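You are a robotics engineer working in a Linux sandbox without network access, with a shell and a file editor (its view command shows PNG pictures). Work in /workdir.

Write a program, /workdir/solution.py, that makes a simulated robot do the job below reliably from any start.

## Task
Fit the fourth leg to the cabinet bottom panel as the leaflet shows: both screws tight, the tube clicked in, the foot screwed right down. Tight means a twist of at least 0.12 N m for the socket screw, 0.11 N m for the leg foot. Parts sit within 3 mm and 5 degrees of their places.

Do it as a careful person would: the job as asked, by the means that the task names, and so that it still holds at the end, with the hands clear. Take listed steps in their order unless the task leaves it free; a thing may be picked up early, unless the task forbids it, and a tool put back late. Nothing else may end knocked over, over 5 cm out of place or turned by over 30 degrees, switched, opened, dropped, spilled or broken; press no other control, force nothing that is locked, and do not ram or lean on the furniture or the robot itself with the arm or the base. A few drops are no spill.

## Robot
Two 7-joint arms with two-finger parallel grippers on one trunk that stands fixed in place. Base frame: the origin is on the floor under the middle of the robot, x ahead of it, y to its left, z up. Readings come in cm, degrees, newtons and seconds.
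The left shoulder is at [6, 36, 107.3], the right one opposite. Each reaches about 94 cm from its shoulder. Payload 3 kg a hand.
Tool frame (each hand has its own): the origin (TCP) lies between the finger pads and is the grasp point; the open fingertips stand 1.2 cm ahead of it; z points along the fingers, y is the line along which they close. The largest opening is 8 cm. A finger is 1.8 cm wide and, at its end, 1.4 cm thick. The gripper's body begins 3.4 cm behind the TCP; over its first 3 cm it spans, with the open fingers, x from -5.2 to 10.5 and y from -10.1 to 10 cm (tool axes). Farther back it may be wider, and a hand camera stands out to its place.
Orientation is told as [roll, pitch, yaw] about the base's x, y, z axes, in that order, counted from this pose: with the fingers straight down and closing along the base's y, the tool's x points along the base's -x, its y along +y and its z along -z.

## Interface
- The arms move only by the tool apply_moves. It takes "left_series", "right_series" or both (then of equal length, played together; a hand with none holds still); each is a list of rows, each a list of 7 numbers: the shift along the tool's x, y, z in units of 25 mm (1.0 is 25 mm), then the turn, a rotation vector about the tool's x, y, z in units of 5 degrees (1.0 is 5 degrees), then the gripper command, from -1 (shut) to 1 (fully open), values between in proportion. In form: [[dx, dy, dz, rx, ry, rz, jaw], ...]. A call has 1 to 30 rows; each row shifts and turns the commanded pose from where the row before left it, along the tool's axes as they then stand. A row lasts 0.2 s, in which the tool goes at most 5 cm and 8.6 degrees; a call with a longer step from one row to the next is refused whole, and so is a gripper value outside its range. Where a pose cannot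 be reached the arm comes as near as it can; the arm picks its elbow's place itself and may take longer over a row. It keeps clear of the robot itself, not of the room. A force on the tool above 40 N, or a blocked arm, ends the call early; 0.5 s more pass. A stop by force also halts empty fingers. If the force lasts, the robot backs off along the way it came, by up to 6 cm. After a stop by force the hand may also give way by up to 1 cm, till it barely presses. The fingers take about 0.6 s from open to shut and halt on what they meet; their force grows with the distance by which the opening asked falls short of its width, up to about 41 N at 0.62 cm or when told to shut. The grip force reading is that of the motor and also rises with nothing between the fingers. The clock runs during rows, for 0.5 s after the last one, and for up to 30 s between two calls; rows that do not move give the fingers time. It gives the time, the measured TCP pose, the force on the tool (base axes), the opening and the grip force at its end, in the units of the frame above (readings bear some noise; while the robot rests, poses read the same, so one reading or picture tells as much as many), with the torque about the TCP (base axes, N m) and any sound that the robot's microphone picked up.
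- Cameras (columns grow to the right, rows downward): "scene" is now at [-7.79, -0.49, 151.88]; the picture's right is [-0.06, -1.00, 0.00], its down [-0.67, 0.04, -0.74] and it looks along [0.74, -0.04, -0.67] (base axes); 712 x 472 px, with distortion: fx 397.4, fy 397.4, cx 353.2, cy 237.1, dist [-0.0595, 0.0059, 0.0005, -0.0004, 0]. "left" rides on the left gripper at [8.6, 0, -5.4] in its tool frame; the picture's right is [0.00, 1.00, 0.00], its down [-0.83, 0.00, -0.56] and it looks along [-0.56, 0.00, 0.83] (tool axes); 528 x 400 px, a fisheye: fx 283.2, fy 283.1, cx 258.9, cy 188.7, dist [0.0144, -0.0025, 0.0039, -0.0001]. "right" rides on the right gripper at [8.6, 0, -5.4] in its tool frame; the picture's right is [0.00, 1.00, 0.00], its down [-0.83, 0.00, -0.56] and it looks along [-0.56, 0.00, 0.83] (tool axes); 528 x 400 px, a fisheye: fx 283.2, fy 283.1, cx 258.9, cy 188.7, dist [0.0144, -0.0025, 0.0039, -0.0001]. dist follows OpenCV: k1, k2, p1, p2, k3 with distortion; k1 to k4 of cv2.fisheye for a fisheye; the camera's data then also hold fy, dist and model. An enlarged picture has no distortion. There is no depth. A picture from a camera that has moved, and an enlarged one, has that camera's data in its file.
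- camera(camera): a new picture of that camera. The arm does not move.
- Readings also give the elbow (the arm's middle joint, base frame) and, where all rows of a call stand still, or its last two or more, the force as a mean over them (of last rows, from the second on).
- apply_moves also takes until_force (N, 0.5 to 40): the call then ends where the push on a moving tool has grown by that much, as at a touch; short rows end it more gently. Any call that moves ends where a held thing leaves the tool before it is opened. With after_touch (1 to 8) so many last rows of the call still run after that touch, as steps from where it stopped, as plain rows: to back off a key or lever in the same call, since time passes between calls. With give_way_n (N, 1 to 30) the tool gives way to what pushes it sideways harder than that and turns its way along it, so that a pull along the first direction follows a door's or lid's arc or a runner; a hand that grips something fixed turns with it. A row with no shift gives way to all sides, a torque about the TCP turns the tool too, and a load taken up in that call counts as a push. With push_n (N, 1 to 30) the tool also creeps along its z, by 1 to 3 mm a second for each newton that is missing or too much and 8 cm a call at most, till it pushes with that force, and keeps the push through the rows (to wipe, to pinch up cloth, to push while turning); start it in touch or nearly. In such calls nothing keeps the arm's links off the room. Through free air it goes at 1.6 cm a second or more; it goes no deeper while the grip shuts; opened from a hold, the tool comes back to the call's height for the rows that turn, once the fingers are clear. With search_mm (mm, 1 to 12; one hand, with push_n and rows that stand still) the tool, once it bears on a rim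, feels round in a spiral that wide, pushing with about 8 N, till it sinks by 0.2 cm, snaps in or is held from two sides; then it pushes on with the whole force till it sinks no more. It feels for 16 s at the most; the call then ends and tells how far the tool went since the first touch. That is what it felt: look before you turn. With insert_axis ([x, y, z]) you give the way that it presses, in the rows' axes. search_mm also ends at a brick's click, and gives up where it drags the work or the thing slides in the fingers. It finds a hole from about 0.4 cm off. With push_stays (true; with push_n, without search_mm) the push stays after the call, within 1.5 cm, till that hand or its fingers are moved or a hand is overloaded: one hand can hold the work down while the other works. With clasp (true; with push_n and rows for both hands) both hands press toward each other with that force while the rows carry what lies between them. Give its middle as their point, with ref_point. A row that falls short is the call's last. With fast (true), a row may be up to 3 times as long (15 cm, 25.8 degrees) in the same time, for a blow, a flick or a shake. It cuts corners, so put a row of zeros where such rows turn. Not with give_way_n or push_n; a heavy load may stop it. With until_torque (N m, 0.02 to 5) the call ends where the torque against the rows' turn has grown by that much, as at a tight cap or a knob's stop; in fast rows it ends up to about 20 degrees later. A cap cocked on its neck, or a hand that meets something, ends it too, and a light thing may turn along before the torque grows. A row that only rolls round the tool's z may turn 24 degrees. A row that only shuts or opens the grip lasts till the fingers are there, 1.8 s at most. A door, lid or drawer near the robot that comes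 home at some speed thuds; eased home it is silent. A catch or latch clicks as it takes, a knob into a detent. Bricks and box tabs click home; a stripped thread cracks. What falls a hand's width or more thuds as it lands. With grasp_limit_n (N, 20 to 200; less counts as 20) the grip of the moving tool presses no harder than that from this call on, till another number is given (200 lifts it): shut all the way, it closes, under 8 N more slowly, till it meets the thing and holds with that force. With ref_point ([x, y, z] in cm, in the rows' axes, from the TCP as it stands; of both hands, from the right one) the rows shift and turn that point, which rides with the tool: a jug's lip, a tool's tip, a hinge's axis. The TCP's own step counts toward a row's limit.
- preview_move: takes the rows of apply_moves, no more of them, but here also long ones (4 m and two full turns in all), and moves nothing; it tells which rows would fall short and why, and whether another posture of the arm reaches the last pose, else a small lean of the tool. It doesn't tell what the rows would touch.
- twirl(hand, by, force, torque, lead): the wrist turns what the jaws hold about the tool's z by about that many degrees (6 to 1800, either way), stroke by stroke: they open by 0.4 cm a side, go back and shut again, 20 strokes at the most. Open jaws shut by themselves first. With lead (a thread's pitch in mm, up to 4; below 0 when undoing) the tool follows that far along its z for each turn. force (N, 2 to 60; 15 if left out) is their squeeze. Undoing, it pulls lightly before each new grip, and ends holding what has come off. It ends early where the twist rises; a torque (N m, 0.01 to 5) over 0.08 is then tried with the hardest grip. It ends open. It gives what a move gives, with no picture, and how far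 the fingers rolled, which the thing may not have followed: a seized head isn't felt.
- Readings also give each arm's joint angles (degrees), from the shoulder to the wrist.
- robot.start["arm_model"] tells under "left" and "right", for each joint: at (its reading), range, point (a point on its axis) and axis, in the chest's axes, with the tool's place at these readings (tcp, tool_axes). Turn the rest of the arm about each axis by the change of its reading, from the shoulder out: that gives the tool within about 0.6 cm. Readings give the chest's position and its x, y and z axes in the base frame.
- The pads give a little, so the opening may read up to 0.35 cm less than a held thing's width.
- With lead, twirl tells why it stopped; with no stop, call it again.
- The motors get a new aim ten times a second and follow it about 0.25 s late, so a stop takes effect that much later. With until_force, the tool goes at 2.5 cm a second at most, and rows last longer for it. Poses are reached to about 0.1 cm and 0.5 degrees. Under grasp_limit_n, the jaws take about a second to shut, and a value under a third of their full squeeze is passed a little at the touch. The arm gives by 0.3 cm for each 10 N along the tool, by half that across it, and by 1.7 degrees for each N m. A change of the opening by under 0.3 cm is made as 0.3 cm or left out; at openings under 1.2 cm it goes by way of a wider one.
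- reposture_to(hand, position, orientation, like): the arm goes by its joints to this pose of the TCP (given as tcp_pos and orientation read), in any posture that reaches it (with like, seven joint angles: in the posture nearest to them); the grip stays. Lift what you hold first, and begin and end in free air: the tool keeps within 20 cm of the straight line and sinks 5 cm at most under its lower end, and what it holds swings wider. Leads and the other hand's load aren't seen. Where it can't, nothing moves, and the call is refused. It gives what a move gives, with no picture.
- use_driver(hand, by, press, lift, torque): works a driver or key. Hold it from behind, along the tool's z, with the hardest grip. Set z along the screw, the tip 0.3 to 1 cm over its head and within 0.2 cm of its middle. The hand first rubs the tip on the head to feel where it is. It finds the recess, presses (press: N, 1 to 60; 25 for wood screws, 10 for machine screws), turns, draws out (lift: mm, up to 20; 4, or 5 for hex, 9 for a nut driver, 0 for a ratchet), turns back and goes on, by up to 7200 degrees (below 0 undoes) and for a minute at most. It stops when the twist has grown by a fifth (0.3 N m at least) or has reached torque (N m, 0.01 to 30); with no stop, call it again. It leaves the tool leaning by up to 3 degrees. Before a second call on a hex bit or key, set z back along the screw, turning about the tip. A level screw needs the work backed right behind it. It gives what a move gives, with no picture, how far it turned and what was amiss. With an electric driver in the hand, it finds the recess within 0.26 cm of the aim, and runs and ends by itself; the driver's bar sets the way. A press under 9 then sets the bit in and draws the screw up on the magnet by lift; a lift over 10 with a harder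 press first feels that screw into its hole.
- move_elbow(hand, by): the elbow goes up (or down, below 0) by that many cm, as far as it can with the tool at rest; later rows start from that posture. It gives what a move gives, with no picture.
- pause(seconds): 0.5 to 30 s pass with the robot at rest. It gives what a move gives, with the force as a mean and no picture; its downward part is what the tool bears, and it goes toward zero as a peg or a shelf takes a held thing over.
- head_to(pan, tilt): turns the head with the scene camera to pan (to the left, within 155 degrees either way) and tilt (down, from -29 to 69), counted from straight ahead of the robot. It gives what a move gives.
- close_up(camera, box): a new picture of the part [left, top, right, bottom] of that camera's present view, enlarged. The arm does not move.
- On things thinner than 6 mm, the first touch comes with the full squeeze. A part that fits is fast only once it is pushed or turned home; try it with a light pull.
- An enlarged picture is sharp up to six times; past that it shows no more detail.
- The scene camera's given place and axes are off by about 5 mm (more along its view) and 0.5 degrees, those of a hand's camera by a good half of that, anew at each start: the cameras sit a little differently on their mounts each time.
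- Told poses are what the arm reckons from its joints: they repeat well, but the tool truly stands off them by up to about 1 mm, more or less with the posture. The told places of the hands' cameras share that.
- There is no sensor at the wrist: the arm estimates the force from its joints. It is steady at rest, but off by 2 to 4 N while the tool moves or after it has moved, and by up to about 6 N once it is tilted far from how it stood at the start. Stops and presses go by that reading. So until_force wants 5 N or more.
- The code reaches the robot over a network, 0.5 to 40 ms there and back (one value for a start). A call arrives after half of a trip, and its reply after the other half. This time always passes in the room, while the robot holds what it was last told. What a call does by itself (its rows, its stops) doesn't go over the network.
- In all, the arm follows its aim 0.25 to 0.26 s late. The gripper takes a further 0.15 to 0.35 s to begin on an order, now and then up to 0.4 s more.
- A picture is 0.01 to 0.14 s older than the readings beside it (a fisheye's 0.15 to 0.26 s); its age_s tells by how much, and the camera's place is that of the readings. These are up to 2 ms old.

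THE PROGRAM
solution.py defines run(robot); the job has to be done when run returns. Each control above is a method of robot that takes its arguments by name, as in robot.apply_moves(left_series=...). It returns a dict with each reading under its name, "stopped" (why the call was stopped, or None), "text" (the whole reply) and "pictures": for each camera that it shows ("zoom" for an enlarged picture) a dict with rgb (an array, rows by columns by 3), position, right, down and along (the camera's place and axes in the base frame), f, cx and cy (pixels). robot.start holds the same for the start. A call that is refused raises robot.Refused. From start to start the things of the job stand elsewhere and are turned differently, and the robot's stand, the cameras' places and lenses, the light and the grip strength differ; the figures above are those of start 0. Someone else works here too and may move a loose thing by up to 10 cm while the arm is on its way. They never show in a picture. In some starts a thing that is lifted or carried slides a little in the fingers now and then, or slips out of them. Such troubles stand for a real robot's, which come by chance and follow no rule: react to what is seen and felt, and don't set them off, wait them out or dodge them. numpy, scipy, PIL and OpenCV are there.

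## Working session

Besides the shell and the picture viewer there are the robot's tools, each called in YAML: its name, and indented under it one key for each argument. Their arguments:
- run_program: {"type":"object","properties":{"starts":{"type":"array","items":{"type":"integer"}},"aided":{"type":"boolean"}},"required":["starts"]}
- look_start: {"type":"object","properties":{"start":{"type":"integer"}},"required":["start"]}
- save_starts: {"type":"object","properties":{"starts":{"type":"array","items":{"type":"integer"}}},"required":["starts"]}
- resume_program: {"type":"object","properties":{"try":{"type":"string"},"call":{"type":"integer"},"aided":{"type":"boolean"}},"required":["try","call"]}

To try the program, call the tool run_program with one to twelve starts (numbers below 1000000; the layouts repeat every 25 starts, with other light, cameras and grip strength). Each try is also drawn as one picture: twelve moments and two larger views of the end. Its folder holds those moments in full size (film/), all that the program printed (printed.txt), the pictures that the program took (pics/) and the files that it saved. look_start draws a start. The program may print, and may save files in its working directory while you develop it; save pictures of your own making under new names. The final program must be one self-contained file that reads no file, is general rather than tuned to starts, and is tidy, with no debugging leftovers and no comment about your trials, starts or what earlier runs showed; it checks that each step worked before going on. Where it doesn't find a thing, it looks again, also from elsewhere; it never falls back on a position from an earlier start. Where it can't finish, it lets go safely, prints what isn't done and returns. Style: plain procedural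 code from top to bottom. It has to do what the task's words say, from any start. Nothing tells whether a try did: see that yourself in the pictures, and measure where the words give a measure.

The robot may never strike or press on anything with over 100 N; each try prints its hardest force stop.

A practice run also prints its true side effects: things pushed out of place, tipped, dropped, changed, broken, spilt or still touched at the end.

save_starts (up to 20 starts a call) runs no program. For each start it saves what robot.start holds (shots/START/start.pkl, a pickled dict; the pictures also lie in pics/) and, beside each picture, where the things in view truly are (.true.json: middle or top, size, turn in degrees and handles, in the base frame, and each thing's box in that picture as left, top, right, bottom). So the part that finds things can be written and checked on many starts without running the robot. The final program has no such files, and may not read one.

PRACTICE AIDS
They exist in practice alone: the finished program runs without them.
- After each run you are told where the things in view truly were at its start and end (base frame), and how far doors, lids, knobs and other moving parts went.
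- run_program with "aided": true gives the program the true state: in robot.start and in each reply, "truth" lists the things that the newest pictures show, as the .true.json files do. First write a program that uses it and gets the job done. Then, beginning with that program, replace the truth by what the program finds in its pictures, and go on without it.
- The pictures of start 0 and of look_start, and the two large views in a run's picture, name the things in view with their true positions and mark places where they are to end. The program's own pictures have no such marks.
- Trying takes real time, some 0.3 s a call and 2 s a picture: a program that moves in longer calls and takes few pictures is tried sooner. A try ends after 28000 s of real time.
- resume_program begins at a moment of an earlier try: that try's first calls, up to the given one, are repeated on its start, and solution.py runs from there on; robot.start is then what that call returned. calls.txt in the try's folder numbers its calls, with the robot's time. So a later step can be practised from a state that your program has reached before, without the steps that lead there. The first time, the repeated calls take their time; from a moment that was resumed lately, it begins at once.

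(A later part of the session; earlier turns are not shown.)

```bash
cd /workdir && cat src/c_motion.py src/d_looking.py
```

```text
# ---------------------------------------------------------------- moving

class Trouble(Exception):
    """A step did not go as it should."""


DOWN = turn(Y, 180)                           # the tool with its fingers straight down
SIDE = {'left': 1, 'right': -1}
OTHER = {'left': 'right', 'right': 'left'}
SHOULDER = {hand: np.array([6, 36 * side, 107.3]) for hand, side in SIDE.items()}
REACH = 71.0                                  # from the shoulder to the wrist, with the elbow still bent
HAND_BODY = [slab('any', 4.2, 20.4, -7, -3.4), slab('any', 6.4, 20.4, -11, -7), rod('any', 8.8, -24, -11),
             slab('any', 2.3, 3.6, -8, -4.5, x=-4.15), slab('any', 7.6, 3.2, -8.2, -4.9, x=7.4)]
READINGS = {}                                 # the robot and its latest readings
OPENING = {'left': 8.0, 'right': 8.0}         # the openings last asked for


def command(name, **arguments):
    robot = READINGS['robot']
    try:
        reply = getattr(robot, name)(**arguments)
    except robot.Refused as refusal:
        raise Trouble(f'{name} was refused: {refusal}')
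    READINGS.update(reply)
    return reply


def tool(hand):
    pose = shift(*READINGS[f'{hand}_tcp_pos'])
    pose[:3, :3] = Rotation.from_euler('xyz', READINGS[f'{hand}_orientation'], degrees=True).as_matrix()
    return pose @ DOWN


def width(hand):
    return READINGS[f'{hand}_grip_width']


def pointing(position, yaw=0.0, lean=0.0, roll=0.0):
    """A tool pose. With a lean above zero the camera's side goes down; a roll lowers one finger."""
    return shift(*position) @ turn(Z, yaw) @ turn(X, roll) @ turn(Y, -lean) @ DOWN


def fingers(opening):
    return [slab('any', length, thick, bottom, top, y=side * (opening + thick) / 2) for side in (-1, 1)
            for length, thick, bottom, top in ((1.3, 1.45, 0.8, 1.25), (1.8, 1.45, -0.7, 0.8), (2.0, 2.0, -2, -0.7),
                                               (2.2, 2.6, -3.4, -2))]


@functools.lru_cache(None)
def hand_skin(opening):
    return skin(fingers(opening) + HAND_BODY)


@functools.lru_cache(None)
def thing_skin(name):
    return skin(SHAPES[name], 1.2)


def room(points, ignore=()):
    """The least distance from the points to the things on the table."""
    least = min(3.0, BACK_EDGE - points[:, 0].max())
    for name, pose in PLACES.items():
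        if name not in ignore:
            corners = outline(SHAPES[name], pose)
            near = np.all((points > corners.min(0) - least) & (points < corners.max(0) + least), axis=1)
            if near.any():
                least = min(least, gaps(points[near], SHAPES[name], pose).min())
    return least


def clearance(hand, pose, opening, load=None, ignore=()):
    """The room that a hand and its load have at the pose. The table counts as a little farther off."""
    points = hand_skin(round(opening, 1))
    if load:
        points = np.vstack([points, apply(load[1], thing_skin(load[0]))])
    points = apply(pose, points)
    height = points[:, 2].min() - TABLE
    return min(room(points, ignore), 8 * height)


def stretch(hand, pose):
    """The distance from the shoulder to the wrist."""
    arm = pose[..., :3, 3] - 20.7 * pose[..., :3, 2] - SHOULDER[hand]
    along = np.sum(arm * pose[..., :3, 2], axis=-1)
    return np.hypot(along, np.sqrt(np.sum(arm * arm, axis=-1) - along ** 2) - 8.8)


def posture(hand, pose, wrist=-45.0):
    """The pose as position, twist and lean, and about the angle that the last joint has in it.

    Of the twists that give this pose, the one is taken that brings the last joint nearest to wrist.
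    """
    tilt = swing(-Z, pose[:3, 2])
    twist = heading(-(inv(tilt) @ pose)[:3, 0])
    azimuth = heading(apply(pose, [0, 0, -20.7]) - SHOULDER[hand])
    sideways = turn_vector(tilt) @ turn(Z, azimuth)[:3, 0]
    joint = SIDE[hand] * (twist - azimuth + 0.9 * sideways)
    turns = round((wrist - joint) / 360)
    lean = apply(turn(Z, -twist), turn_vector(tilt))
    return np.r_[pose[:3, 3], twist + 360 * turns * SIDE[hand], lean[:2]], joint + 360 * turns


def present_posture(hand):
    return posture(hand, tool(hand), READINGS[f'{hand}_joint angles'][6])[0]


def posture_pose(values):
    return shift(*values[:3]) @ turn(Z, values[3]) @ turn([*values[4:], 0]) @ DOWN


def effort(hand, pose):
    """A cost for poses near the arm's limits, infinite for those beyond them."""
    length = stretch(hand, pose)
    if length > REACH or angle_between(pose[:3, 2], -Z) > 63:
        return np.inf
    off = abs(posture(hand, pose)[1] + 45)
    return np.inf if off > 146 else max(off - 115, 0) / 15 + 0.5 * max(length - REACH + 2.5, 0) ** 2


def strain(hand, poses, opening, load=None, ignore=()):
    """A cost for poses that are hard to reach or have little room, infinite for impossible ones."""
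    cost = max(effort(hand, pose) for pose in poses)
    least = 3.0
    for pose in poses:
        if cost == np.inf or least < 0.25:
            break
        least = min(least, clearance(hand, pose, opening, load, ignore))
    return np.inf if least < 0.25 else cost + 8 * max(1.6 - least, 0) ** 2


def best_first(options, penalty):
    """Go through (cost, option) pairs in the order of cost plus penalty, which is reckoned only as needed."""
    heap = [(cost, number, False, option) for number, (cost, option) in enumerate(options) if cost < np.inf]
    heapq.heapify(heap)
    while heap:
        cost, number, rated, option = heapq.heappop(heap)
        if rated:
            yield cost, option
        elif (extra := penalty(option)) < np.inf:
            heapq.heappush(heap, (cost + extra, number, True, option))


def detour(hand, pose):
    """A small cost for the way from the hand's present pose."""
    if stretch(hand, pose) > REACH:
        return np.inf
    way = posture(hand, pose)[0] - present_posture(hand)
    return min(norm(way[:3]), 10) / 10 + norm(way[3:]) / 90


def rows_along(hand, poses):
    steps = [inv(start) @ end for start, end in zip([tool(hand)] + poses, poses)]
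    return [[*map(float, step[:3, 3] / 2.5), *map(float, turn_vector(step) / 5), OPENING[hand] / 4 - 1]
            for step in steps]


def lose(hand):
    """Note that the hand's load has fallen. Gives its name."""
    name, in_hand = HELD.pop(hand)
    FALLEN[name] = middle(SHAPES[name], tool(hand) @ in_hand)
    return name


def follow(hand, rows, **options):
    """Play the rows. Gives the last reply; a stop that was not asked for is trouble."""
    for first in range(0, len(rows), 30):
        reply = command('apply_moves', **{f'{hand}_series': rows[first:first + 30]}, **options)
        stop = reply['stopped'] or ''
        if 'left the tool' in stop and hand in HELD:
            raise Trouble(f'the {lose(hand)} slipped out of the {hand} hand')
        if stop and not options:
            raise Trouble(stop)
        if stop:
            break
    return reply


def move(hand, goal, step=3.0, **options):
    """Go straight to the goal. Gives True if the move was ended by a touch."""
    start = tool(hand)
    way, rotation = goal[:3, 3] - start[:3, 3], turn_vector(goal @ inv(start))
    count = int(max(norm(way) / step, norm(rotation) / 8)) + 1
    poses = [shift(*way * share) @ about(start[:3, 3], turn(rotation, share)) @ start
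             for share in np.linspace(0, 1, count + 1)[1:]]
    return bool(follow(hand, rows_along(hand, poses), **options)['stopped'])


def settle(hand, goal):
    """Go to the goal, and correct what the arm's readings show to be left."""
    for _ in range(3):
        move(hand, goal)
        if distance(tool(hand), goal) < 0.1 and turn_between(tool(hand), goal) < 0.6:
            return
    if distance(tool(hand), goal) > 0.3:
        raise Trouble(f'the {hand} hand does not reach its aim')


def set_opening(hand, opening, **options):
    OPENING[hand] = opening
    return follow(hand, [[0, 0, 0, 0, 0, 0, opening / 4 - 1]], **options)


def route(hand, goal, lift):
    """Poses on a way to the goal that rises by lift over the higher end and stays within reach."""
    start, end = present_posture(hand), posture(hand, goal)[0]
    corners = [start, end]
    if lift is not None:
        top = max(start[2], end[2]) + lift
        corners[1:1] = [np.r_[corner[:2], top, corner[3:]] for corner in (start, end)]
    limit = max(REACH, stretch(hand, tool(hand)))
    poses = []
    for first, last in zip(corners, corners[1:]):
        way = last - first
        count = int(np.ceil(max(norm(way[:3]) / 4.2, norm(way[3:]) / 8)))
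        for values in np.linspace(first, last, count + 1)[1:]:
            pose = posture_pose(values)
            inward = unit((SHOULDER[hand] - values[:3]) * [1, 1, 0])
            poses.append(shift(*inward * 1.1 * max(stretch(hand, pose) - limit, 0)) @ pose)
    return poses or [goal]


def within_reach(hand, poses):
    every = len(poses) // 28 + 1
    chosen = poses[every - 1:-2:every] + poses[-2:]
    reply = command('preview_move', **{f'{hand}_series': rows_along(hand, chosen)})
    return f'{hand} hand would fall short' not in reply


def travel(hand, goal, then=()):
    """Go to the goal over or past everything, if the arm can go on from there to the further poses.

    Gives False, without having moved, if there is no such way.
    """
    opening, load = max(OPENING[hand], width(hand)), HELD.get(hand)
    other = OTHER[hand]
    blocking = [(fingers(width(other)) + HAND_BODY, tool(other))]
    if other in HELD:
        blocking.append((SHAPES[HELD[other][0]], tool(other) @ HELD[other][1]))

    def free(pose):
        points = apply(pose, hand_skin(round(opening, 1)))
        return min([clearance(hand, pose, opening, load)]
                   + [gaps(points, *thing).min() for thing in blocking if distance(pose, tool(other)) < 45])

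    def clear(pose, margin):
        aside = [least - 0.3 + 0.15 * norm((pose - end)[:2, 3]) for end, least in ends]
        return free(pose) > min(margin, *aside)

    ends = [(pose, free(pose)) for pose in (tool(hand), goal)]
    previews = 0
    for margin, lift in itertools.product((2.0, 0.7), (None, 0, 3, 6, 10, 14, 19, 25)):
        poses = route(hand, goal, lift)
        if previews < 2 and all(clear(pose, margin) for pose in poses):
            previews += 1
            if within_reach(hand, poses + list(then)):
                follow(hand, rows_along(hand, poses))
                if distance(tool(hand), goal) > 1 or turn_between(tool(hand), goal) > 3:
                    move(hand, goal)
                return True
    return False


def go(hand, goal):
    if not travel(hand, goal):
        raise Trouble(f'the {hand} hand finds no way')


def park(hand):
    """Take the hand to the side, with its elbow up, out of the other arm's way and out of the head camera's view."""
    spot = np.array([40, 55 * SIDE[hand], 104])
    if norm(tool(hand)[:3, 3] - spot) > 3:
        _, _, _, twist, *lean = present_posture(hand)
        twist = np.clip(twist * SIDE[hand], -110, 90) * SIDE[hand]
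        go(hand, posture_pose([*spot, twist, *(lean if hand in HELD else (0, 0))]))
        joints = READINGS[f'{hand}_joint angles']
        if max(abs(joints[2]), abs(joints[4])) > 50 and hand not in HELD:
            command('reposture_to', hand=hand, position=READINGS[f'{hand}_tcp_pos'], orientation=READINGS[f'{hand}_orientation'],
                    like=[30 * SIDE[hand], -15, 0, 140, 0, 25, joints[6]])


# ---------------------------------------------------------------- looking

LENSES = {}                                   # a full picture of each camera
MOUNTS = {}                                   # the told pose of each hand camera in its tool frame
FAULTS = {'scene': LEVEL, 'left': LEVEL, 'right': LEVEL}  # each camera's true pose, seen from its told one


def around(points, margin):
    """The corners of boxes about the points."""
    corners = np.array(list(itertools.product((-1, 1), repeat=3))) * margin
    return (np.atleast_2d(points)[:, None] + corners).reshape(-1, 3)


def look(camera, points):
    """An enlarged picture that shows the points, with the hand's own fingers and load marked as hidden."""
    lens = LENSES[camera]
    if camera == 'scene':
        local = apply(inv(camera_pose(lens) @ FAULTS[camera]), points)
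        flat = local[:, :2] / local[:, 2:]
    else:
        command('pause', seconds=0.5)
        local = apply(inv(tool(camera) @ MOUNTS[camera]), points)
        side = norm(local[:, :2], axis=1, keepdims=True) + 1e-6
        flat = local[:, :2] / side * np.arctan2(side, local[:, 2:])
    pixels = flat * lens['f'] + [lens['cx'], lens['cy']]
    size = np.array(lens['rgb'].shape[1::-1])
    low = np.clip(pixels.min(0), 0, size - 60)
    high = np.clip(pixels.max(0), low + 60, size)
    view = make_view(command('close_up', camera=camera, box=[int(edge) for edge in (*low, *high)])['pictures']['zoom'])
    if camera != 'scene':
        view['pose'][:3, 3] = (tool(camera) @ MOUNTS[camera])[:3, 3]
    view['pose'] = view['pose'] @ FAULTS[camera]
    if camera != 'scene':
        margin = int(0.12 * pixels_per_cm(view, tool(camera)[:3, 3]))
        view['fingers'] = view['hidden'] = silhouette(view, fingers(width(camera)), tool(camera) @ shift(z=-0.3), margin)
        if camera in HELD:
            name, in_hand = HELD[camera]
            view['hidden'] = view['fingers'] | silhouette(view, SHAPES[name], tool(camera) @ in_hand, margin)
    return view


def loose(names):
    """Those of the things that should be lying somewhere on the table."""
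    return [name for name in names if name not in DONE and all(name != load[0] for load in HELD.values())]


def survey():
    """Find everything with the head camera. What still is where it was known to be keeps its pose."""
    for hand in SIDE:
        park(hand)
    left, right = EDGES.get('left', 66), EDGES.get('right', -60)
    corners = [(53, min(left, 75), TABLE), (53, max(right, -65), TABLE), (95, 0, TABLE + 24)]
    view = look('scene', np.array(corners))
    evidence = table_evidence(view)
    for name in [name for name in THINGS if name in PLACES]:
        pose, share = refine_standing(view, evidence, name, PLACES[name])
        if share > 0.45 and np.abs(outline(SHAPES[name], pose) - outline(SHAPES[name], PLACES[name])).max() < 2:
            explain(view, evidence, name, pose)
        else:
            del PLACES[name]
    for names in SEARCH_ORDER:
        for name, pose in seek(view, evidence, [name for name in loose(names) if name not in PLACES]).items():
            PLACES[name] = pose
            explain(view, evidence, name, pose)


def notice(view, sought=None):
    """Correct the poses of the things that a hand camera's picture shows. Gives the names of those seen."""
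    evidence = table_evidence(view)
    seen = []
    for name in [name for name in THINGS if name in PLACES]:
        known = PLACES[name]
        points = apply(known, np.vstack([part['inner'] for part in SHAPES[name] if part['colour'] != 'any']))
        shown = in_picture(view, points).mean()
        judged = shown > 0.45 and (name == sought or name not in ('panel', 'driver'))
        if judged:
            fits = [refine_standing(view, evidence, name, known)]
            if len(STANCES[name]) > 1 and shown > 0.9:
                other = search(view, evidence, name, possible_rests(name, middle(SHAPES[name], known), 6))
                if other[1] > 0.4:
                    fits.append(other)
            scores = [agreement(view, evidence, SHAPES[name], pose)[0] for pose, _ in fits]
            pose, share = fits[-1] if scores[-1] > 1.03 * scores[0] else fits[0]
            if share > (0.45 if name == 'tube' else 0.6):
                PLACES[name] = pose @ turn(Y, 180) if name == 'tube' and pose[:3, 2] @ known[:3, 2] < 0 else pose
                seen.append(name)
        if shown > 0 and (name in seen or not judged):
            explain(view, evidence, name, PLACES[name])
    return seen, evidence


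def sight(hand, name):
    """Look at the thing from where the hand is. It is trouble if it is gone or has been moved."""
    before = middle(SHAPES[name], PLACES[name])
    view = look(hand, around(outline(SHAPES[name], PLACES[name]), [5, 5, 0]))
    seen, evidence = notice(view, name)
    if name not in seen:
        del PLACES[name]
        raise Trouble(f'the {name} is not where it was')
    if norm(middle(SHAPES[name], PLACES[name]) - before) > 4.5:
        raise Trouble(f'the {name} has been moved')
    return view, evidence


def view_poses(point, spot, yaws=range(0, 360, 15), leans=(0, -15, 15, -30, 30)):
    """Tool poses, with costs, that have the point at the given spot of the tool frame."""
    return [(abs(lean) / 8, pointing(point, yaw, lean) @ shift(*-np.array(spot, float))) for yaw in yaws for lean in leans]


def go_to_any(hand, options, ignore=()):
    """Go to the best of the poses. Gives that pose."""
    opening, load = max(OPENING[hand], width(hand)), HELD.get(hand)
    options = [(cost + detour(hand, pose), pose) for cost, pose in options]
    ranked = best_first(options, lambda pose: strain(hand, [pose], opening, load, ignore))
    for _, pose in itertools.islice(ranked, 8):
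        if travel(hand, pose):
            return pose
    raise Trouble(f'the {hand} hand finds no place to go to')


def ensure_known(name):
    """Find a thing whose place is not known: with the head camera, then from above with the hands' cameras."""
    if name not in PLACES:
        survey()
    for hand, y in (('right', -8), ('right', -32), ('left', 14), ('left', 42)):
        if name not in PLACES and hand not in HELD:
            park(OTHER[hand])
            spot = np.array([78, y, TABLE])
            go_to_any(hand, view_poses(spot, (-6, 0, 28), yaws=(0,), leans=(0, 15)))
            view = look(hand, around(spot, [22, 20, 0]))
            PLACES.update(seek(view, notice(view)[1], [name]))
    if name not in PLACES:
        raise Trouble(f'the {name} is not to be found')


def sight_holes():
    """Measure the seat's holes from where the left hand is. Gives the picture and the holes' pixels."""
    view = look('left', around(seat()[:3, 3], [6.5, 6.5, 0]))
    found = find_holes(view, seat())
    if not found:
        del PLACES['panel']
        raise Trouble('the holes for the socket are not where they were')
    PLACES['panel'] = found[0] @ inv(SEAT)
    return view, found[1]


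def align_head_camera():
    """Measure the seat, and shift all that the head camera has found by the error that it made there."""
    park('right')
    rough = seat()[:3, 3]
    go_to_any('left', view_poses(rough, (0, 0, 19)))
    sight_holes()
    error = shift(*seat()[:3, 3] - rough)
    PLACES.update({name: error @ pose for name, pose in PLACES.items() if name != 'panel'})
    EDGES.update(near=EDGES['near'] + error[0, 3], left=EDGES['left'] + error[1, 3], right=EDGES['right'] + error[1, 3])
    FAULTS['scene'] = inv(camera_pose(LENSES['scene'])) @ error @ camera_pose(LENSES['scene']) @ FAULTS['scene']


def calibrate_hand_camera():
    """Find how the left camera truly sits, from four views of the seat's holes."""
    park('right')
    point = seat()[:3, 3]

    def stations(yaw):
        return [pointing(point, yaw + half_turn) @ shift(*-np.array(spot))
                for half_turn, spot in ((0, (2, 4, 17)), (0, (0, 0, 5)), (-180, (0, 0, 5)), (-180, (2, 4, 17)))]

    options = [(0, stations(yaw)) for yaw in range(0, 360, 10)]
    options = [(detour('left', poses[0]), poses) for _, poses in options]
    _, poses = next(best_first(options, lambda poses: strain('left', poses, 8)), (0, []))
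    shots = []
    for pose in poses:
        go('left', pose)
        shots.append(sight_holes())
    if not shots:
        raise Trouble('the seat cannot be seen from all sides')

    def residuals(values):
        fault = shift(*values[:3]) @ turn(values[3:6])
        holes = apply(shift(*values[6:9]) @ seat() @ turn(Z, values[9]), PEG_HOLES + SCREW_HOLES)
        misses = [back_project(dict(view, pose=view['pose'] @ fault), pixels, holes[0, 2]) - holes for view, pixels in shots]
        return np.r_[np.ravel(misses) / 0.015, values[:3] / 0.3, values[3:6] / 0.4, values[8] / 0.04]

    fit = least_squares(residuals, np.zeros(10))
    if np.abs(fit.fun[:-7]).max() * 0.015 > 0.15:
        raise Trouble('the panel moved while it was measured')
    FAULTS['left'] = FAULTS['left'] @ shift(*fit.x[:3]) @ turn(fit.x[3:6])
    PLACES['panel'] = shift(*fit.x[6:9]) @ seat() @ turn(Z, fit.x[9]) @ inv(SEAT)


def sight_seat(yaws=range(0, 360, 15)):
    """Look past the left hand's load at the seat, and measure the holes or the socket there."""
    load = HELD.get('left')
    depth = max(11, outline(SHAPES[load[0]], load[1])[:, 2].max() + (TUBE_TOP + 3 if 'tube' in DONE else 6)) if load else 11
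    go_to_any('left', view_poses(seat()[:3, 3], (5, 0, depth), yaws, (0, 15)))
    if 'socket' not in DONE:
        return sight_holes()[0]
    view = look('left', around(outline(SHAPES['socket'], seat()), [1.2, 1.2, 0]))
    pose, share = fit_socket(view, seat())
    if share < 0.5:
        del PLACES['panel']
        raise Trouble('the socket is not where it was')
    PLACES['panel'] = pose @ inv(SEAT)
    return view


def fit_socket(view, expected):
    if 'tube' in DONE:
        view = dict(view, hidden=view['hidden'] | silhouette(view, leg()[2:3], expected, 12))
    return fit_outline(view, SHAPES['socket'], slid(expected), (0.5, 0.5, 5), (1.2, 0.5, 0.2, 0.1))


def show_load(margin):
    """Hold the left hand's load over the white panel. Gives a picture of its end."""
    name, in_hand = HELD['left']
    points = outline(SHAPES[name], in_hand)
    tip = np.array([0, 0, points[:, 2].max()])
    sight_line = tip - MOUNTS['left'][:3, 3]
    options = [(cost + height / 6 + norm(spot) / 8, pose)
               for spot in ((0, 0), (2, -4), (-2, -4), (3, 0), (-3, 0), (2, 4), (-2, 4)) for height in (2, 5, 9)
               for cost, pose in view_poses(apply(PLACES['panel'], (*spot, PANEL_TOP)),
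                                            tip + sight_line * height / sight_line[2], range(0, 360, 30), (0, 15))]
    go_to_any('left', options)
    view = look('left', around(apply(tool('left'), points[points[:, 2] > tip[2] - 4.5]), margin))
    view['hidden'] = view['fingers'] | silhouette(view, SHAPES['panel'][2:], PLACES['panel'], 8)
    return view


def measure_load():
    """See how the left hand's load sits in the fingers."""
    name, in_hand = HELD['left']
    view = show_load(2.0 if name == 'driver' else 0.9)
    here = tool('left')

    def posed(values):
        return here @ shift(*values[:3]) @ about(0.6 * Z, turn([*values[3:5], 0])) @ in_hand @ turn(Z, values[5])

    if name == 'driver':
        tip, contrast = find_tip(view, here @ in_hand)
        pivot = apply(here, -6 * Z)
        pose = about(pivot, swing(apply(here, in_hand[:3, 3]) - pivot, tip - pivot)) @ here @ in_hand
        shown = contrast > 0.025
    else:
        spreads = (0.05, 0.06, 0.1, 8, 5, 5) if name == 'screw' else (0.12, 0.06, 0.2, 1, 3, 5)
        pose, share = fit_outline(view, SHAPES[name], posed, spreads, (0.8, 0.4, 0.2, 0.1))
        shown = share > 0.35
        if name == 'screw':
            # Its hole sets a leaning screw straight, so the hand need only make up for half of the lean.
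            pose = about(pose[:3, 3], turn(turn_vector(swing(pose[:3, 2], -here[:3, 2])), 0.5)) @ pose
    if not shown:
        raise Trouble(f'the {name} does not show in the fingers as it should')
    HELD['left'] = name, inv(here) @ pose


def sight_tool_block():
    """Look down on the tool block with the right camera. The driver stands in its middle."""
    park('left')
    go_to_any('right', view_poses(apply(PLACES['tool block'], 7 * Z), (-14, 0, 22), (0, 15, -15), (0, 15)))
    sight('right', 'tool block')
    block = PLACES['tool block']
    PLACES['driver'] = shift(*block[:3, 3]) @ turn(Z, wrap(heading(block[:3, 0]), 90)) @ STANCES['driver'][0]


def check_driver(hand, name):
    """Seen from the side, the driver's distance is unsure, so this only checks that it is still there."""
    known = PLACES[name]
    sight(hand, name)
    if distance(PLACES[name], known) > 2:
        raise Trouble('the driver has been moved')
    PLACES[name] = known


def screws_in_block(view, evidence):
    """The poses of the screws that stand in their block. They may lean in their holes."""
    block = PLACES['screw block']
    evidence = {'steel': np.where(silhouette(view, SHAPES['screw block'][1:], block), evidence['steel'], -0.3)}
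    shown = [rod('steel', 0.57, 0.8, 1.6)] + SHAPES['screw'][2:]
    fits = [refine(view, evidence, shown, lambda values: shift(*values[:2]) @ block @ shift(*stand)
                   @ about(0.3 * Z, turn([*values[2:], 0])), (0.06, 0.06, 12, 12), stiffness=0.01) for stand in SCREW_STANDS]
    return [pose for pose, share in fits if share > 0.3]


def sight_screw(hand, name):
    """Look at the screw block, and measure the screw that is nearest to the one aimed at.

    A leaning screw is noted as upright over its tip, with y along its lean: fingers that close that way set it straight.
    """
    screws = screws_in_block(*sight(hand, 'screw block'))
    if not screws:
        raise Trouble('there is no screw in the block')
    pose = min(screws, key=lambda pose: distance(pose, PLACES[name]))
    height, across = (0.2, pose[:3, 2]) if angle_between(pose[:3, 2], Z) > 6.5 else (1.8, tool(hand)[:3, 1])
    PLACES[name] = shift(*apply(pose, height * Z) - height * Z) @ turn(Z, heading(across) - 90)


def end_views(hand):
    """Tool poses, with costs, from which the camera has a free view of an end of the tube."""
    ends = [end for end in (PLACES['tube'], PLACES['tube'] @ turn(Y, 180)) if end[2, 2] > -0.5]
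    for end, azimuth, elevation, yaw in itertools.product(ends, (0, -25, 25), (40, 55, 68), range(0, 360, 30)):
        point = apply(end, [0, 0, TUBE_LENGTH / 2])
        bearing = heading(end[:3, 2] if end[2, 2] < 0.5 else SHOULDER[hand] - point) + azimuth
        way = (turn(Z, bearing) @ turn(Y, -elevation))[:3, 0]
        upright = pointing(point, yaw)
        aim = swing((upright @ MOUNTS[hand] @ turn(X, 10))[:3, 2], -way) @ upright
        aim[:3, 3] += point + 15 * way - (aim @ MOUNTS[hand])[:3, 3]
        if room(point + np.outer(range(2, 15), way), ['tube']) > 1.8:
            yield abs(azimuth) / 20 + elevation / 8 + angle_between(aim[:3, 2], -Z) / 20, aim


def face_tube():
    """Look at one end of the tube, and turn its known pose so that z points to the countersunk end."""
    for _ in range(3):
        axis = PLACES['tube'][:3, 2]
        hand = 'right' if PLACES['tube'][1, 3] < 10 else 'left'
        park(OTHER[hand])
        go_to_any(hand, list(end_views(hand)))
        sight(hand, 'tube')
        if abs(PLACES['tube'][:3, 2] @ axis) > 0.9:
            break
    else:
        raise Trouble('the tube does not lie as it seemed')
    eye = (tool(hand) @ MOUNTS[hand])[:3, 3]
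    pose = max((PLACES['tube'], PLACES['tube'] @ turn(Y, 180)), key=lambda pose: pose[:3, 2] @ (eye - pose[:3, 3]))
    end = pose @ shift(z=TUBE_LENGTH / 2)
    view = look(hand, around(end[:3, 3], 1.9))
    countersunk = fit_tube_end(view, end, COUNTERSUNK_END) > fit_tube_end(view, end, CHAMFERED_END) - 0.06
    PLACES['tube'] = pose if countersunk else pose @ turn(Y, 180)
```

```bash
cd /workdir && cat src/e_handling.py
```

```text
# ---------------------------------------------------------------- handling

ALL_ROUND = range(0, 360, 15)
LEANS = (0, 15, -15, 30, -30, 45, -45)
# Heights and rolls of the tool with which a block can be lifted, and those with which it can only be slid.
FIRM, SHALLOW = [(2.3, 0), (2.3, 7), (2.7, 0), (2.7, 7)], [(3.2, 0), (3.2, 7), (2.3, 14), (2.7, 14), (3.0, 10)]
# For each thing: the opening to come with, and the width that the fingers then find.
GRIPS = {'panel': (7.4, 5.05), 'driver': (8.0, 4.2), 'screw block': (6.2, 4.95), 'parts block': (7.4, 5.95),
         'screwdriver': (5.6, 3.0), 'socket': (6.8, 4.1), 'screw': (3.2, 0.95), 'tube': (5.2, 3.3), 'foot': (7.4, 5.05)}
# Each thing that fits the left hand from above is gripped at this height in its own frame.
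GRIP_HEIGHT = {'socket': 2.0, 'screw': SCREW_LENGTH + 0.4, 'tube': TUBE_LENGTH / 2 - 1.7, 'foot': FOOT_HEIGHT - 0.2}


def grasps(hands, position, leans=(0,), yaws=ALL_ROUND, rolls=(0,), back=0.0):
    """Ways to grip a thing, as cost, hand and tool pose in the thing's frame. The first lean is the best."""
    return [(abs(abs(lean) - abs(leans[0])) / 8 + abs(roll) / 2, hand, pointing(position, yaw, lean, roll) @ shift(z=-back))
            for hand in hands for yaw in yaws for lean in leans for roll in rolls]


def from_above(name, leans=(0,)):
    return grasps(['left'], (0, 0, GRIP_HEIGHT[name]), leans)


def side_grasps(hands, z, leans):
    """Ways to grip a rod across its axis, at that height in its own frame."""
    leans = [side * lean for lean in leans for side in (-1, 1)]
    return [(cost + 3 * back, hand, grasp) for back in (0.2, 0.5, 0.8)
            for cost, hand, grasp in grasps(hands, (0, 0, z), leans, np.arange(0, 360, 7.5), back=back)]


def block_grasps(ways, farthest=3.6):
    """Ways to grip a block across its width, for each height and roll of the tool."""
    return [(cost + abs(x) / 2 + 3 * (z - 2.3), hand, grasp) for x in {0, -3.6, 3.6, -farthest, farthest} for z, roll in ways
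            for cost, hand, grasp in grasps(SIDE, (x, 0, z), LEANS, (0, 180), {roll, -roll})]


def carrying_grasps(name):
    """Ways to grip a thing in order to stand it somewhere else."""
    if name.endswith('block'):
        return block_grasps(FIRM)
    if name == 'tube' and abs(PLACES[name][2, 2]) < 0.5:
        return [option for z in (0, -2.3, 2.3) for option in side_grasps(SIDE, z, (90, 75, 105, 60, 120, 45, 135))]
    if name == 'screwdriver':
        return side_grasps(SIDE, 0, (90, 75, 105, 60, 120))
    return grasps(SIDE, (0, 0, GRIP_HEIGHT[name]), LEANS + ((60, -60) if name == 'foot' else ()))


def holds(hand, name):
    return hand in HELD and HELD[hand][0] == name


def standoff(name):
    """How far before a grasp the hand stops to look."""
    return 6.0 if name == 'driver' else 10.0


def parting_opening(name):
    return min(GRIPS[name][0], 2 * GRIPS[name][1])


def grip_strain(hand, name, pose, opening, way):
    """The strain of coming to grip the thing, or of leaving it, with the tool at the pose."""
    poses = [pose @ shift(z=-back) for back in (0, 3, way)]
    return 6 * abs(pose[2, 1]) + strain(hand, poses, opening, ignore=[name, 'screw block' if name == 'screw' else name])


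def ranked_goals(hand, name, grasp, goals):
    """The goals, which are (cost, pose of the thing), as far as the hand can take the thing there."""
    reached = stretch(hand, np.array([goal for _, goal in goals]).reshape(-1, 4, 4) @ grasp) <= REACH
    return best_first(itertools.compress(goals, reached),
                      lambda goal: grip_strain(hand, name, goal @ grasp, parting_opening(name), 0.6 * standoff(name)))


def ranked_grasps(name, pose, options, goals=None):
    """The grasps that are possible with the thing at the pose and, if there are goals, at one of these."""
    def penalty(option):
        hand, grasp = option
        cost = grip_strain(hand, name, pose @ grasp, GRIPS[name][0], standoff(name))
        if goals is not None and cost < np.inf:
            cost += next(ranked_goals(hand, name, grasp, goals), [np.inf])[0]
        return cost

    options = [option for option in options if option[1] not in HELD and (pose @ option[2])[2, 2] < -0.45]
    return best_first([(cost + detour(hand, pose @ grasp @ shift(z=-standoff(name))), (hand, grasp))
                       for cost, hand, grasp in options], penalty)


def grip(hand, name, pose, back):
    """Feel the way to the pose and shut the fingers there. If the thing is not there, go back again."""
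    settle(hand, pose @ shift(z=-back))
    move(hand, pose, step=0.5, until_force=10)
    if distance(tool(hand), pose) < 0.5:
        set_opening(hand, 0, grasp_limit_n=20 if name == 'screw' else 200)
        if abs(width(hand) - GRIPS[name][1]) < 0.45:
            return
        set_opening(hand, GRIPS[name][0])
    move(hand, pose @ shift(z=-back - 2))
    raise Trouble(f'the {hand} hand did not get hold of the {name}')


def take(name, options, goals=None, find=sight, rise=4.0):
    """Look at the thing from close by, grip it and lift it. Gives the hand, or None if no grasp is possible."""
    looked_from = None
    for _ in range(5):
        for _, (hand, grasp) in itertools.islice(ranked_grasps(name, PLACES[name], options, goals), 6):
            pose = PLACES[name] @ grasp
            before = pose @ shift(z=-standoff(name))
            near = looked_from == hand and distance(tool(hand), before) < 4 and turn_between(tool(hand), before) < 35
            park(OTHER[hand])
            OPENING[hand] = GRIPS[name][0]
            if travel(hand, before, then=[pose]):
                break
        else:
            return None
        if near:
            known = PLACES.pop(name)
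            grip(hand, name, pose, 3)
            HELD[hand] = name, inv(grasp)
            if name not in GRIP_HEIGHT:
                HOMES.setdefault(name, known)
            if rise:
                move(hand, shift(z=rise) @ tool(hand), step=1.5)
            return hand
        find(hand, name)
        looked_from = hand
    raise Trouble(f'the {name} does not keep its place')


def release(hand, back=6.0):
    name, _ = HELD.pop(hand)
    set_opening(hand, parting_opening(name))
    move(hand, tool(hand) @ shift(z=-back), step=2)


def go_over(hand, goals, height):
    """Carry the load to that height over the best of the goals. Gives the goal, and the tool's pose for it."""
    name, in_hand = HELD[hand]
    park(OTHER[hand])
    goals = [(cost + detour(hand, goal @ inv(in_hand)), goal) for cost, goal in goals]
    for _, goal in itertools.islice(ranked_goals(hand, name, inv(in_hand), goals), 6):
        pose = goal @ inv(in_hand)
        if travel(hand, shift(z=height) @ pose, then=[pose]):
            return goal, pose
    raise Trouble(f'the {hand} hand cannot take the {name} to its place')


def set_down(hand, goals):
    name, _ = HELD[hand]
    goal, pose = go_over(hand, goals, 2.0)
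    move(hand, shift(z=-1.0) @ pose, step=0.4, until_force=6)
    if tool(hand)[2, 3] > pose[2, 3] + 1.0:
        move(hand, shift(z=4) @ pose)
        raise Trouble(f'something is in the way of the {name}')
    release(hand)
    PLACES[name] = goal


def free_spots(name, turns, extra_cost, stance=None):
    """Poses on the table, with costs, where the thing has room: its present stance or another, shifted and turned."""
    if stance is None:
        stance = shift(*-PLACES[name][:2, 3], -TABLE) @ PLACES[name]
    goals = []
    for spot in grid((EDGES['near'] + 2.6, 84), (EDGES['right'] + 3, EDGES['left'] - 3), 2.0):
        for angle in turns:
            goal = shift(*spot, TABLE) @ turn(Z, angle) @ stance
            points = apply(goal, thing_skin(name))
            if on_table(points, 1.0).all() and (extra := extra_cost(goal)) < np.inf:
                space = room(points, [name])
                if space > 0.8:
                    goals.append((extra + abs(angle) / 60 + 3 * max(2.5 - space, 0), goal))
    return goals


def spots_for_left(name, grip_points):
    """Free spots where the left hand can come down on all these points of the upright thing."""
    here = PLACES.get(name, LEVEL)
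    stance = STANCES[name][-1 if name == 'tube' else 0]
    tilt = here[:3, 2] * [1, 1, 0]
    upright = swing(here[:3, 2], Z) @ here if norm(tilt) > 0.5 else here
    stance = turn(Z, heading(upright[:3, 0])) @ stance

    def extra_cost(goal):
        if goal[1, 3] > max(here[1, 3], 0) + 24:
            return np.inf
        reached = max(stretch('left', pointing(point)) for point in apply(goal, grip_points)) < REACH - 1.7
        return distance(goal, here) / 20 if reached else np.inf

    def hand_room(point):
        poses = [(0, pointing(point, yaw)) for yaw in range(-180, 60, 45)]
        return next(best_first(poses, lambda pose: strain('left', [pose], GRIPS[name][0], ignore=[name])), [np.inf])[0]

    spots = free_spots(name, (0, -40, 40, -80, 80), extra_cost, stance)
    return [(cost + max(map(hand_room, apply(goal, grip_points))), goal) for cost, goal in spots]


def lift(name, goals):
    """Pick the thing up, with whichever hand can take it to one of the goals. Gives that hand, or None."""
    return next((hand for hand in SIDE if holds(hand, name)), None) or take(name, carrying_grasps(name), goals)


def clear_away(name):
    """Stand a thing on the right, where it has room all round."""
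    def extra_cost(goal):
        if stretch('right', pointing(goal[:3, 3])) > REACH - 5 or middle(SHAPES[name], goal)[1] > -20:
            return np.inf
        near = room(apply(goal, around(middle(SHAPES[name]), np.ptp(outline(SHAPES[name]), axis=0) / 2 + 2)), [name])
        return 3 * (3 - near) + (-goal[0, 2] if name == 'tube' else distance(goal, PLACES[name]) / 20)

    goals = free_spots(name, range(-180, 180, 45) if name == 'tube' else (0, -45, 45), extra_cost)
    hand = lift(name, goals)
    if hand:
        set_down(hand, goals)
    return bool(hand)


def spots_near(name, pose):
    """Poses, with costs, that are the given one or nearly, and in which the thing has room."""
    spots = [(2 * norm(way) + abs(angle) / 5, shift(*way) @ about(middle(SHAPES[name], pose), turn(Z, angle)) @ pose)
             for way in grid((-3, 3.1), (-3, 3.1), 1.0) if norm(way) < 3.2 for angle in (0, -14, 14)]
    return [(cost, spot) for cost, spot in spots
            if on_table(points := apply(spot, thing_skin(name)), 0).all() and room(points, [name]) > 0.4]


def drag(name, options, goal, find=sight):
    """Slide the thing to the goal without lifting it. Gives False if no grasp is possible."""
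    hand = take(name, options, [(0, goal)], find, rise=0)
    if hand:
        try:
            move(hand, goal @ inv(HELD[hand][1]), step=0.8)
        finally:
            if hand in HELD:
                dragged = tool(hand) @ HELD[hand][1]
                PLACES[name] = shift(*dragged[:2, 3], TABLE) @ turn(Z, heading(dragged[:3, 0]))
                release(hand)
    return bool(hand)


def ease_out(name, goals):
    """Slide a block a little, to where there is room for a firm grip."""
    def penalty(spot):
        return next(ranked_grasps(name, spot, carrying_grasps(name), goals), [np.inf])[0]

    spots = [(cost / 4, spot) for cost, spot in spots_near(name, PLACES[name]) if distance(spot, PLACES[name]) > 2.5]
    return any(drag(name, block_grasps(FIRM + SHALLOW, 4.5), spot) for _, spot in itertools.islice(best_first(spots, penalty), 4))


def carry(name, spots):
    """Stand the thing at the best of the goals that spots() gives. What hems it in is cleared away first."""
    goals = spots()
    hand = lift(name, goals)
    if not hand and name.endswith('block') and ease_out(name, goals):
        hand = lift(name, goals)
    for other in ('foot', 'tube', 'parts block'):
        if not hand and other != name and other in PLACES and other not in HOMES and 'socket' in DONE:
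            hemmed = gaps(apply(PLACES[name], thing_skin(name)), SHAPES[other], PLACES[other]).min() < 4
            if (hemmed or other == 'parts block') and clear_away(other):
                goals = spots()
                hand = lift(name, goals)
    if not hand:
        raise Trouble(f'no hand can move the {name}')
    set_down(hand, goals)


def fetch(name, options, goals=None):
    """Get the thing into the left hand. If that hand cannot take it where it is, it is brought nearer first."""
    if not holds('right', name):
        ensure_known(name)
        if take(name, options, goals):
            return
    carry(name, lambda: spots_for_left(name, [(0, 0, GRIP_HEIGHT[name])]))
    if not take(name, options, goals):
        raise Trouble(f'the left hand cannot take the {name}')


def hand_over(giver, giving, taking, opening):
    """Pass the load to the other hand in the air, with the two tools at these poses."""
    taker, (name, in_hand) = OTHER[giver], HELD[giver]
    if taker in HELD:
        raise Trouble(f'the {taker} hand is not free to take the {name}')
    if distance(tool(giver), giving) > 1:
        park(taker)
        go(giver, giving)
    settle(giver, giving)
    OPENING[taker] = opening
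    go(taker, taking @ shift(z=-7))
    grip(taker, name, taking, 4.5)
    HELD[taker] = name, inv(taking) @ giving @ in_hand
    release(giver, 7)
    park(giver)


def feel_for_hole(hand, force, radius_mm):
    """Press straight down and feel round in a spiral till the load sinks in."""
    pose = tool(hand)
    follow(hand, rows_along(hand, [pose] * 2), push_n=force, search_mm=radius_mm, insert_axis=list(-pose[2, :3]))


def lower_into(goals, height, force, slack, feel=False):
    """Lower the left hand's load from that height onto its goal, till it bears within slack of it.

    Where it lands on a rim, it is tried a little to the side, first in the way that the camera judges worst.
    """
    goal, pose = go_over('left', goals, height + 1.5)
    for x, y in ((0, 0), (1, 0), (-1, 0), (0, 1), (0, -1), (2, 0), (-2, 0)):
        aim = shift(*(0.09 * (x * pose[:3, 0] + y * pose[:3, 1]))[:2]) @ pose
        settle('left', shift(z=height) @ aim)
        move('left', shift(z=-0.5) @ aim, step=0.15, until_force=force)
        if feel and tool('left')[2, 3] > pose[2, 3] + slack:
            feel_for_hole('left', force, 3)
        if tool('left')[2, 3] < pose[2, 3] + slack:
            return goal
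        move('left', shift(z=pose[2, 3] + height - tool('left')[2, 3]) @ tool('left'))
    raise Trouble(f'the {HELD["left"][0]} does not go in')


def any_turn(pose):
    return [(0, pose @ turn(Z, yaw)) for yaw in range(0, 360, 10)]
```

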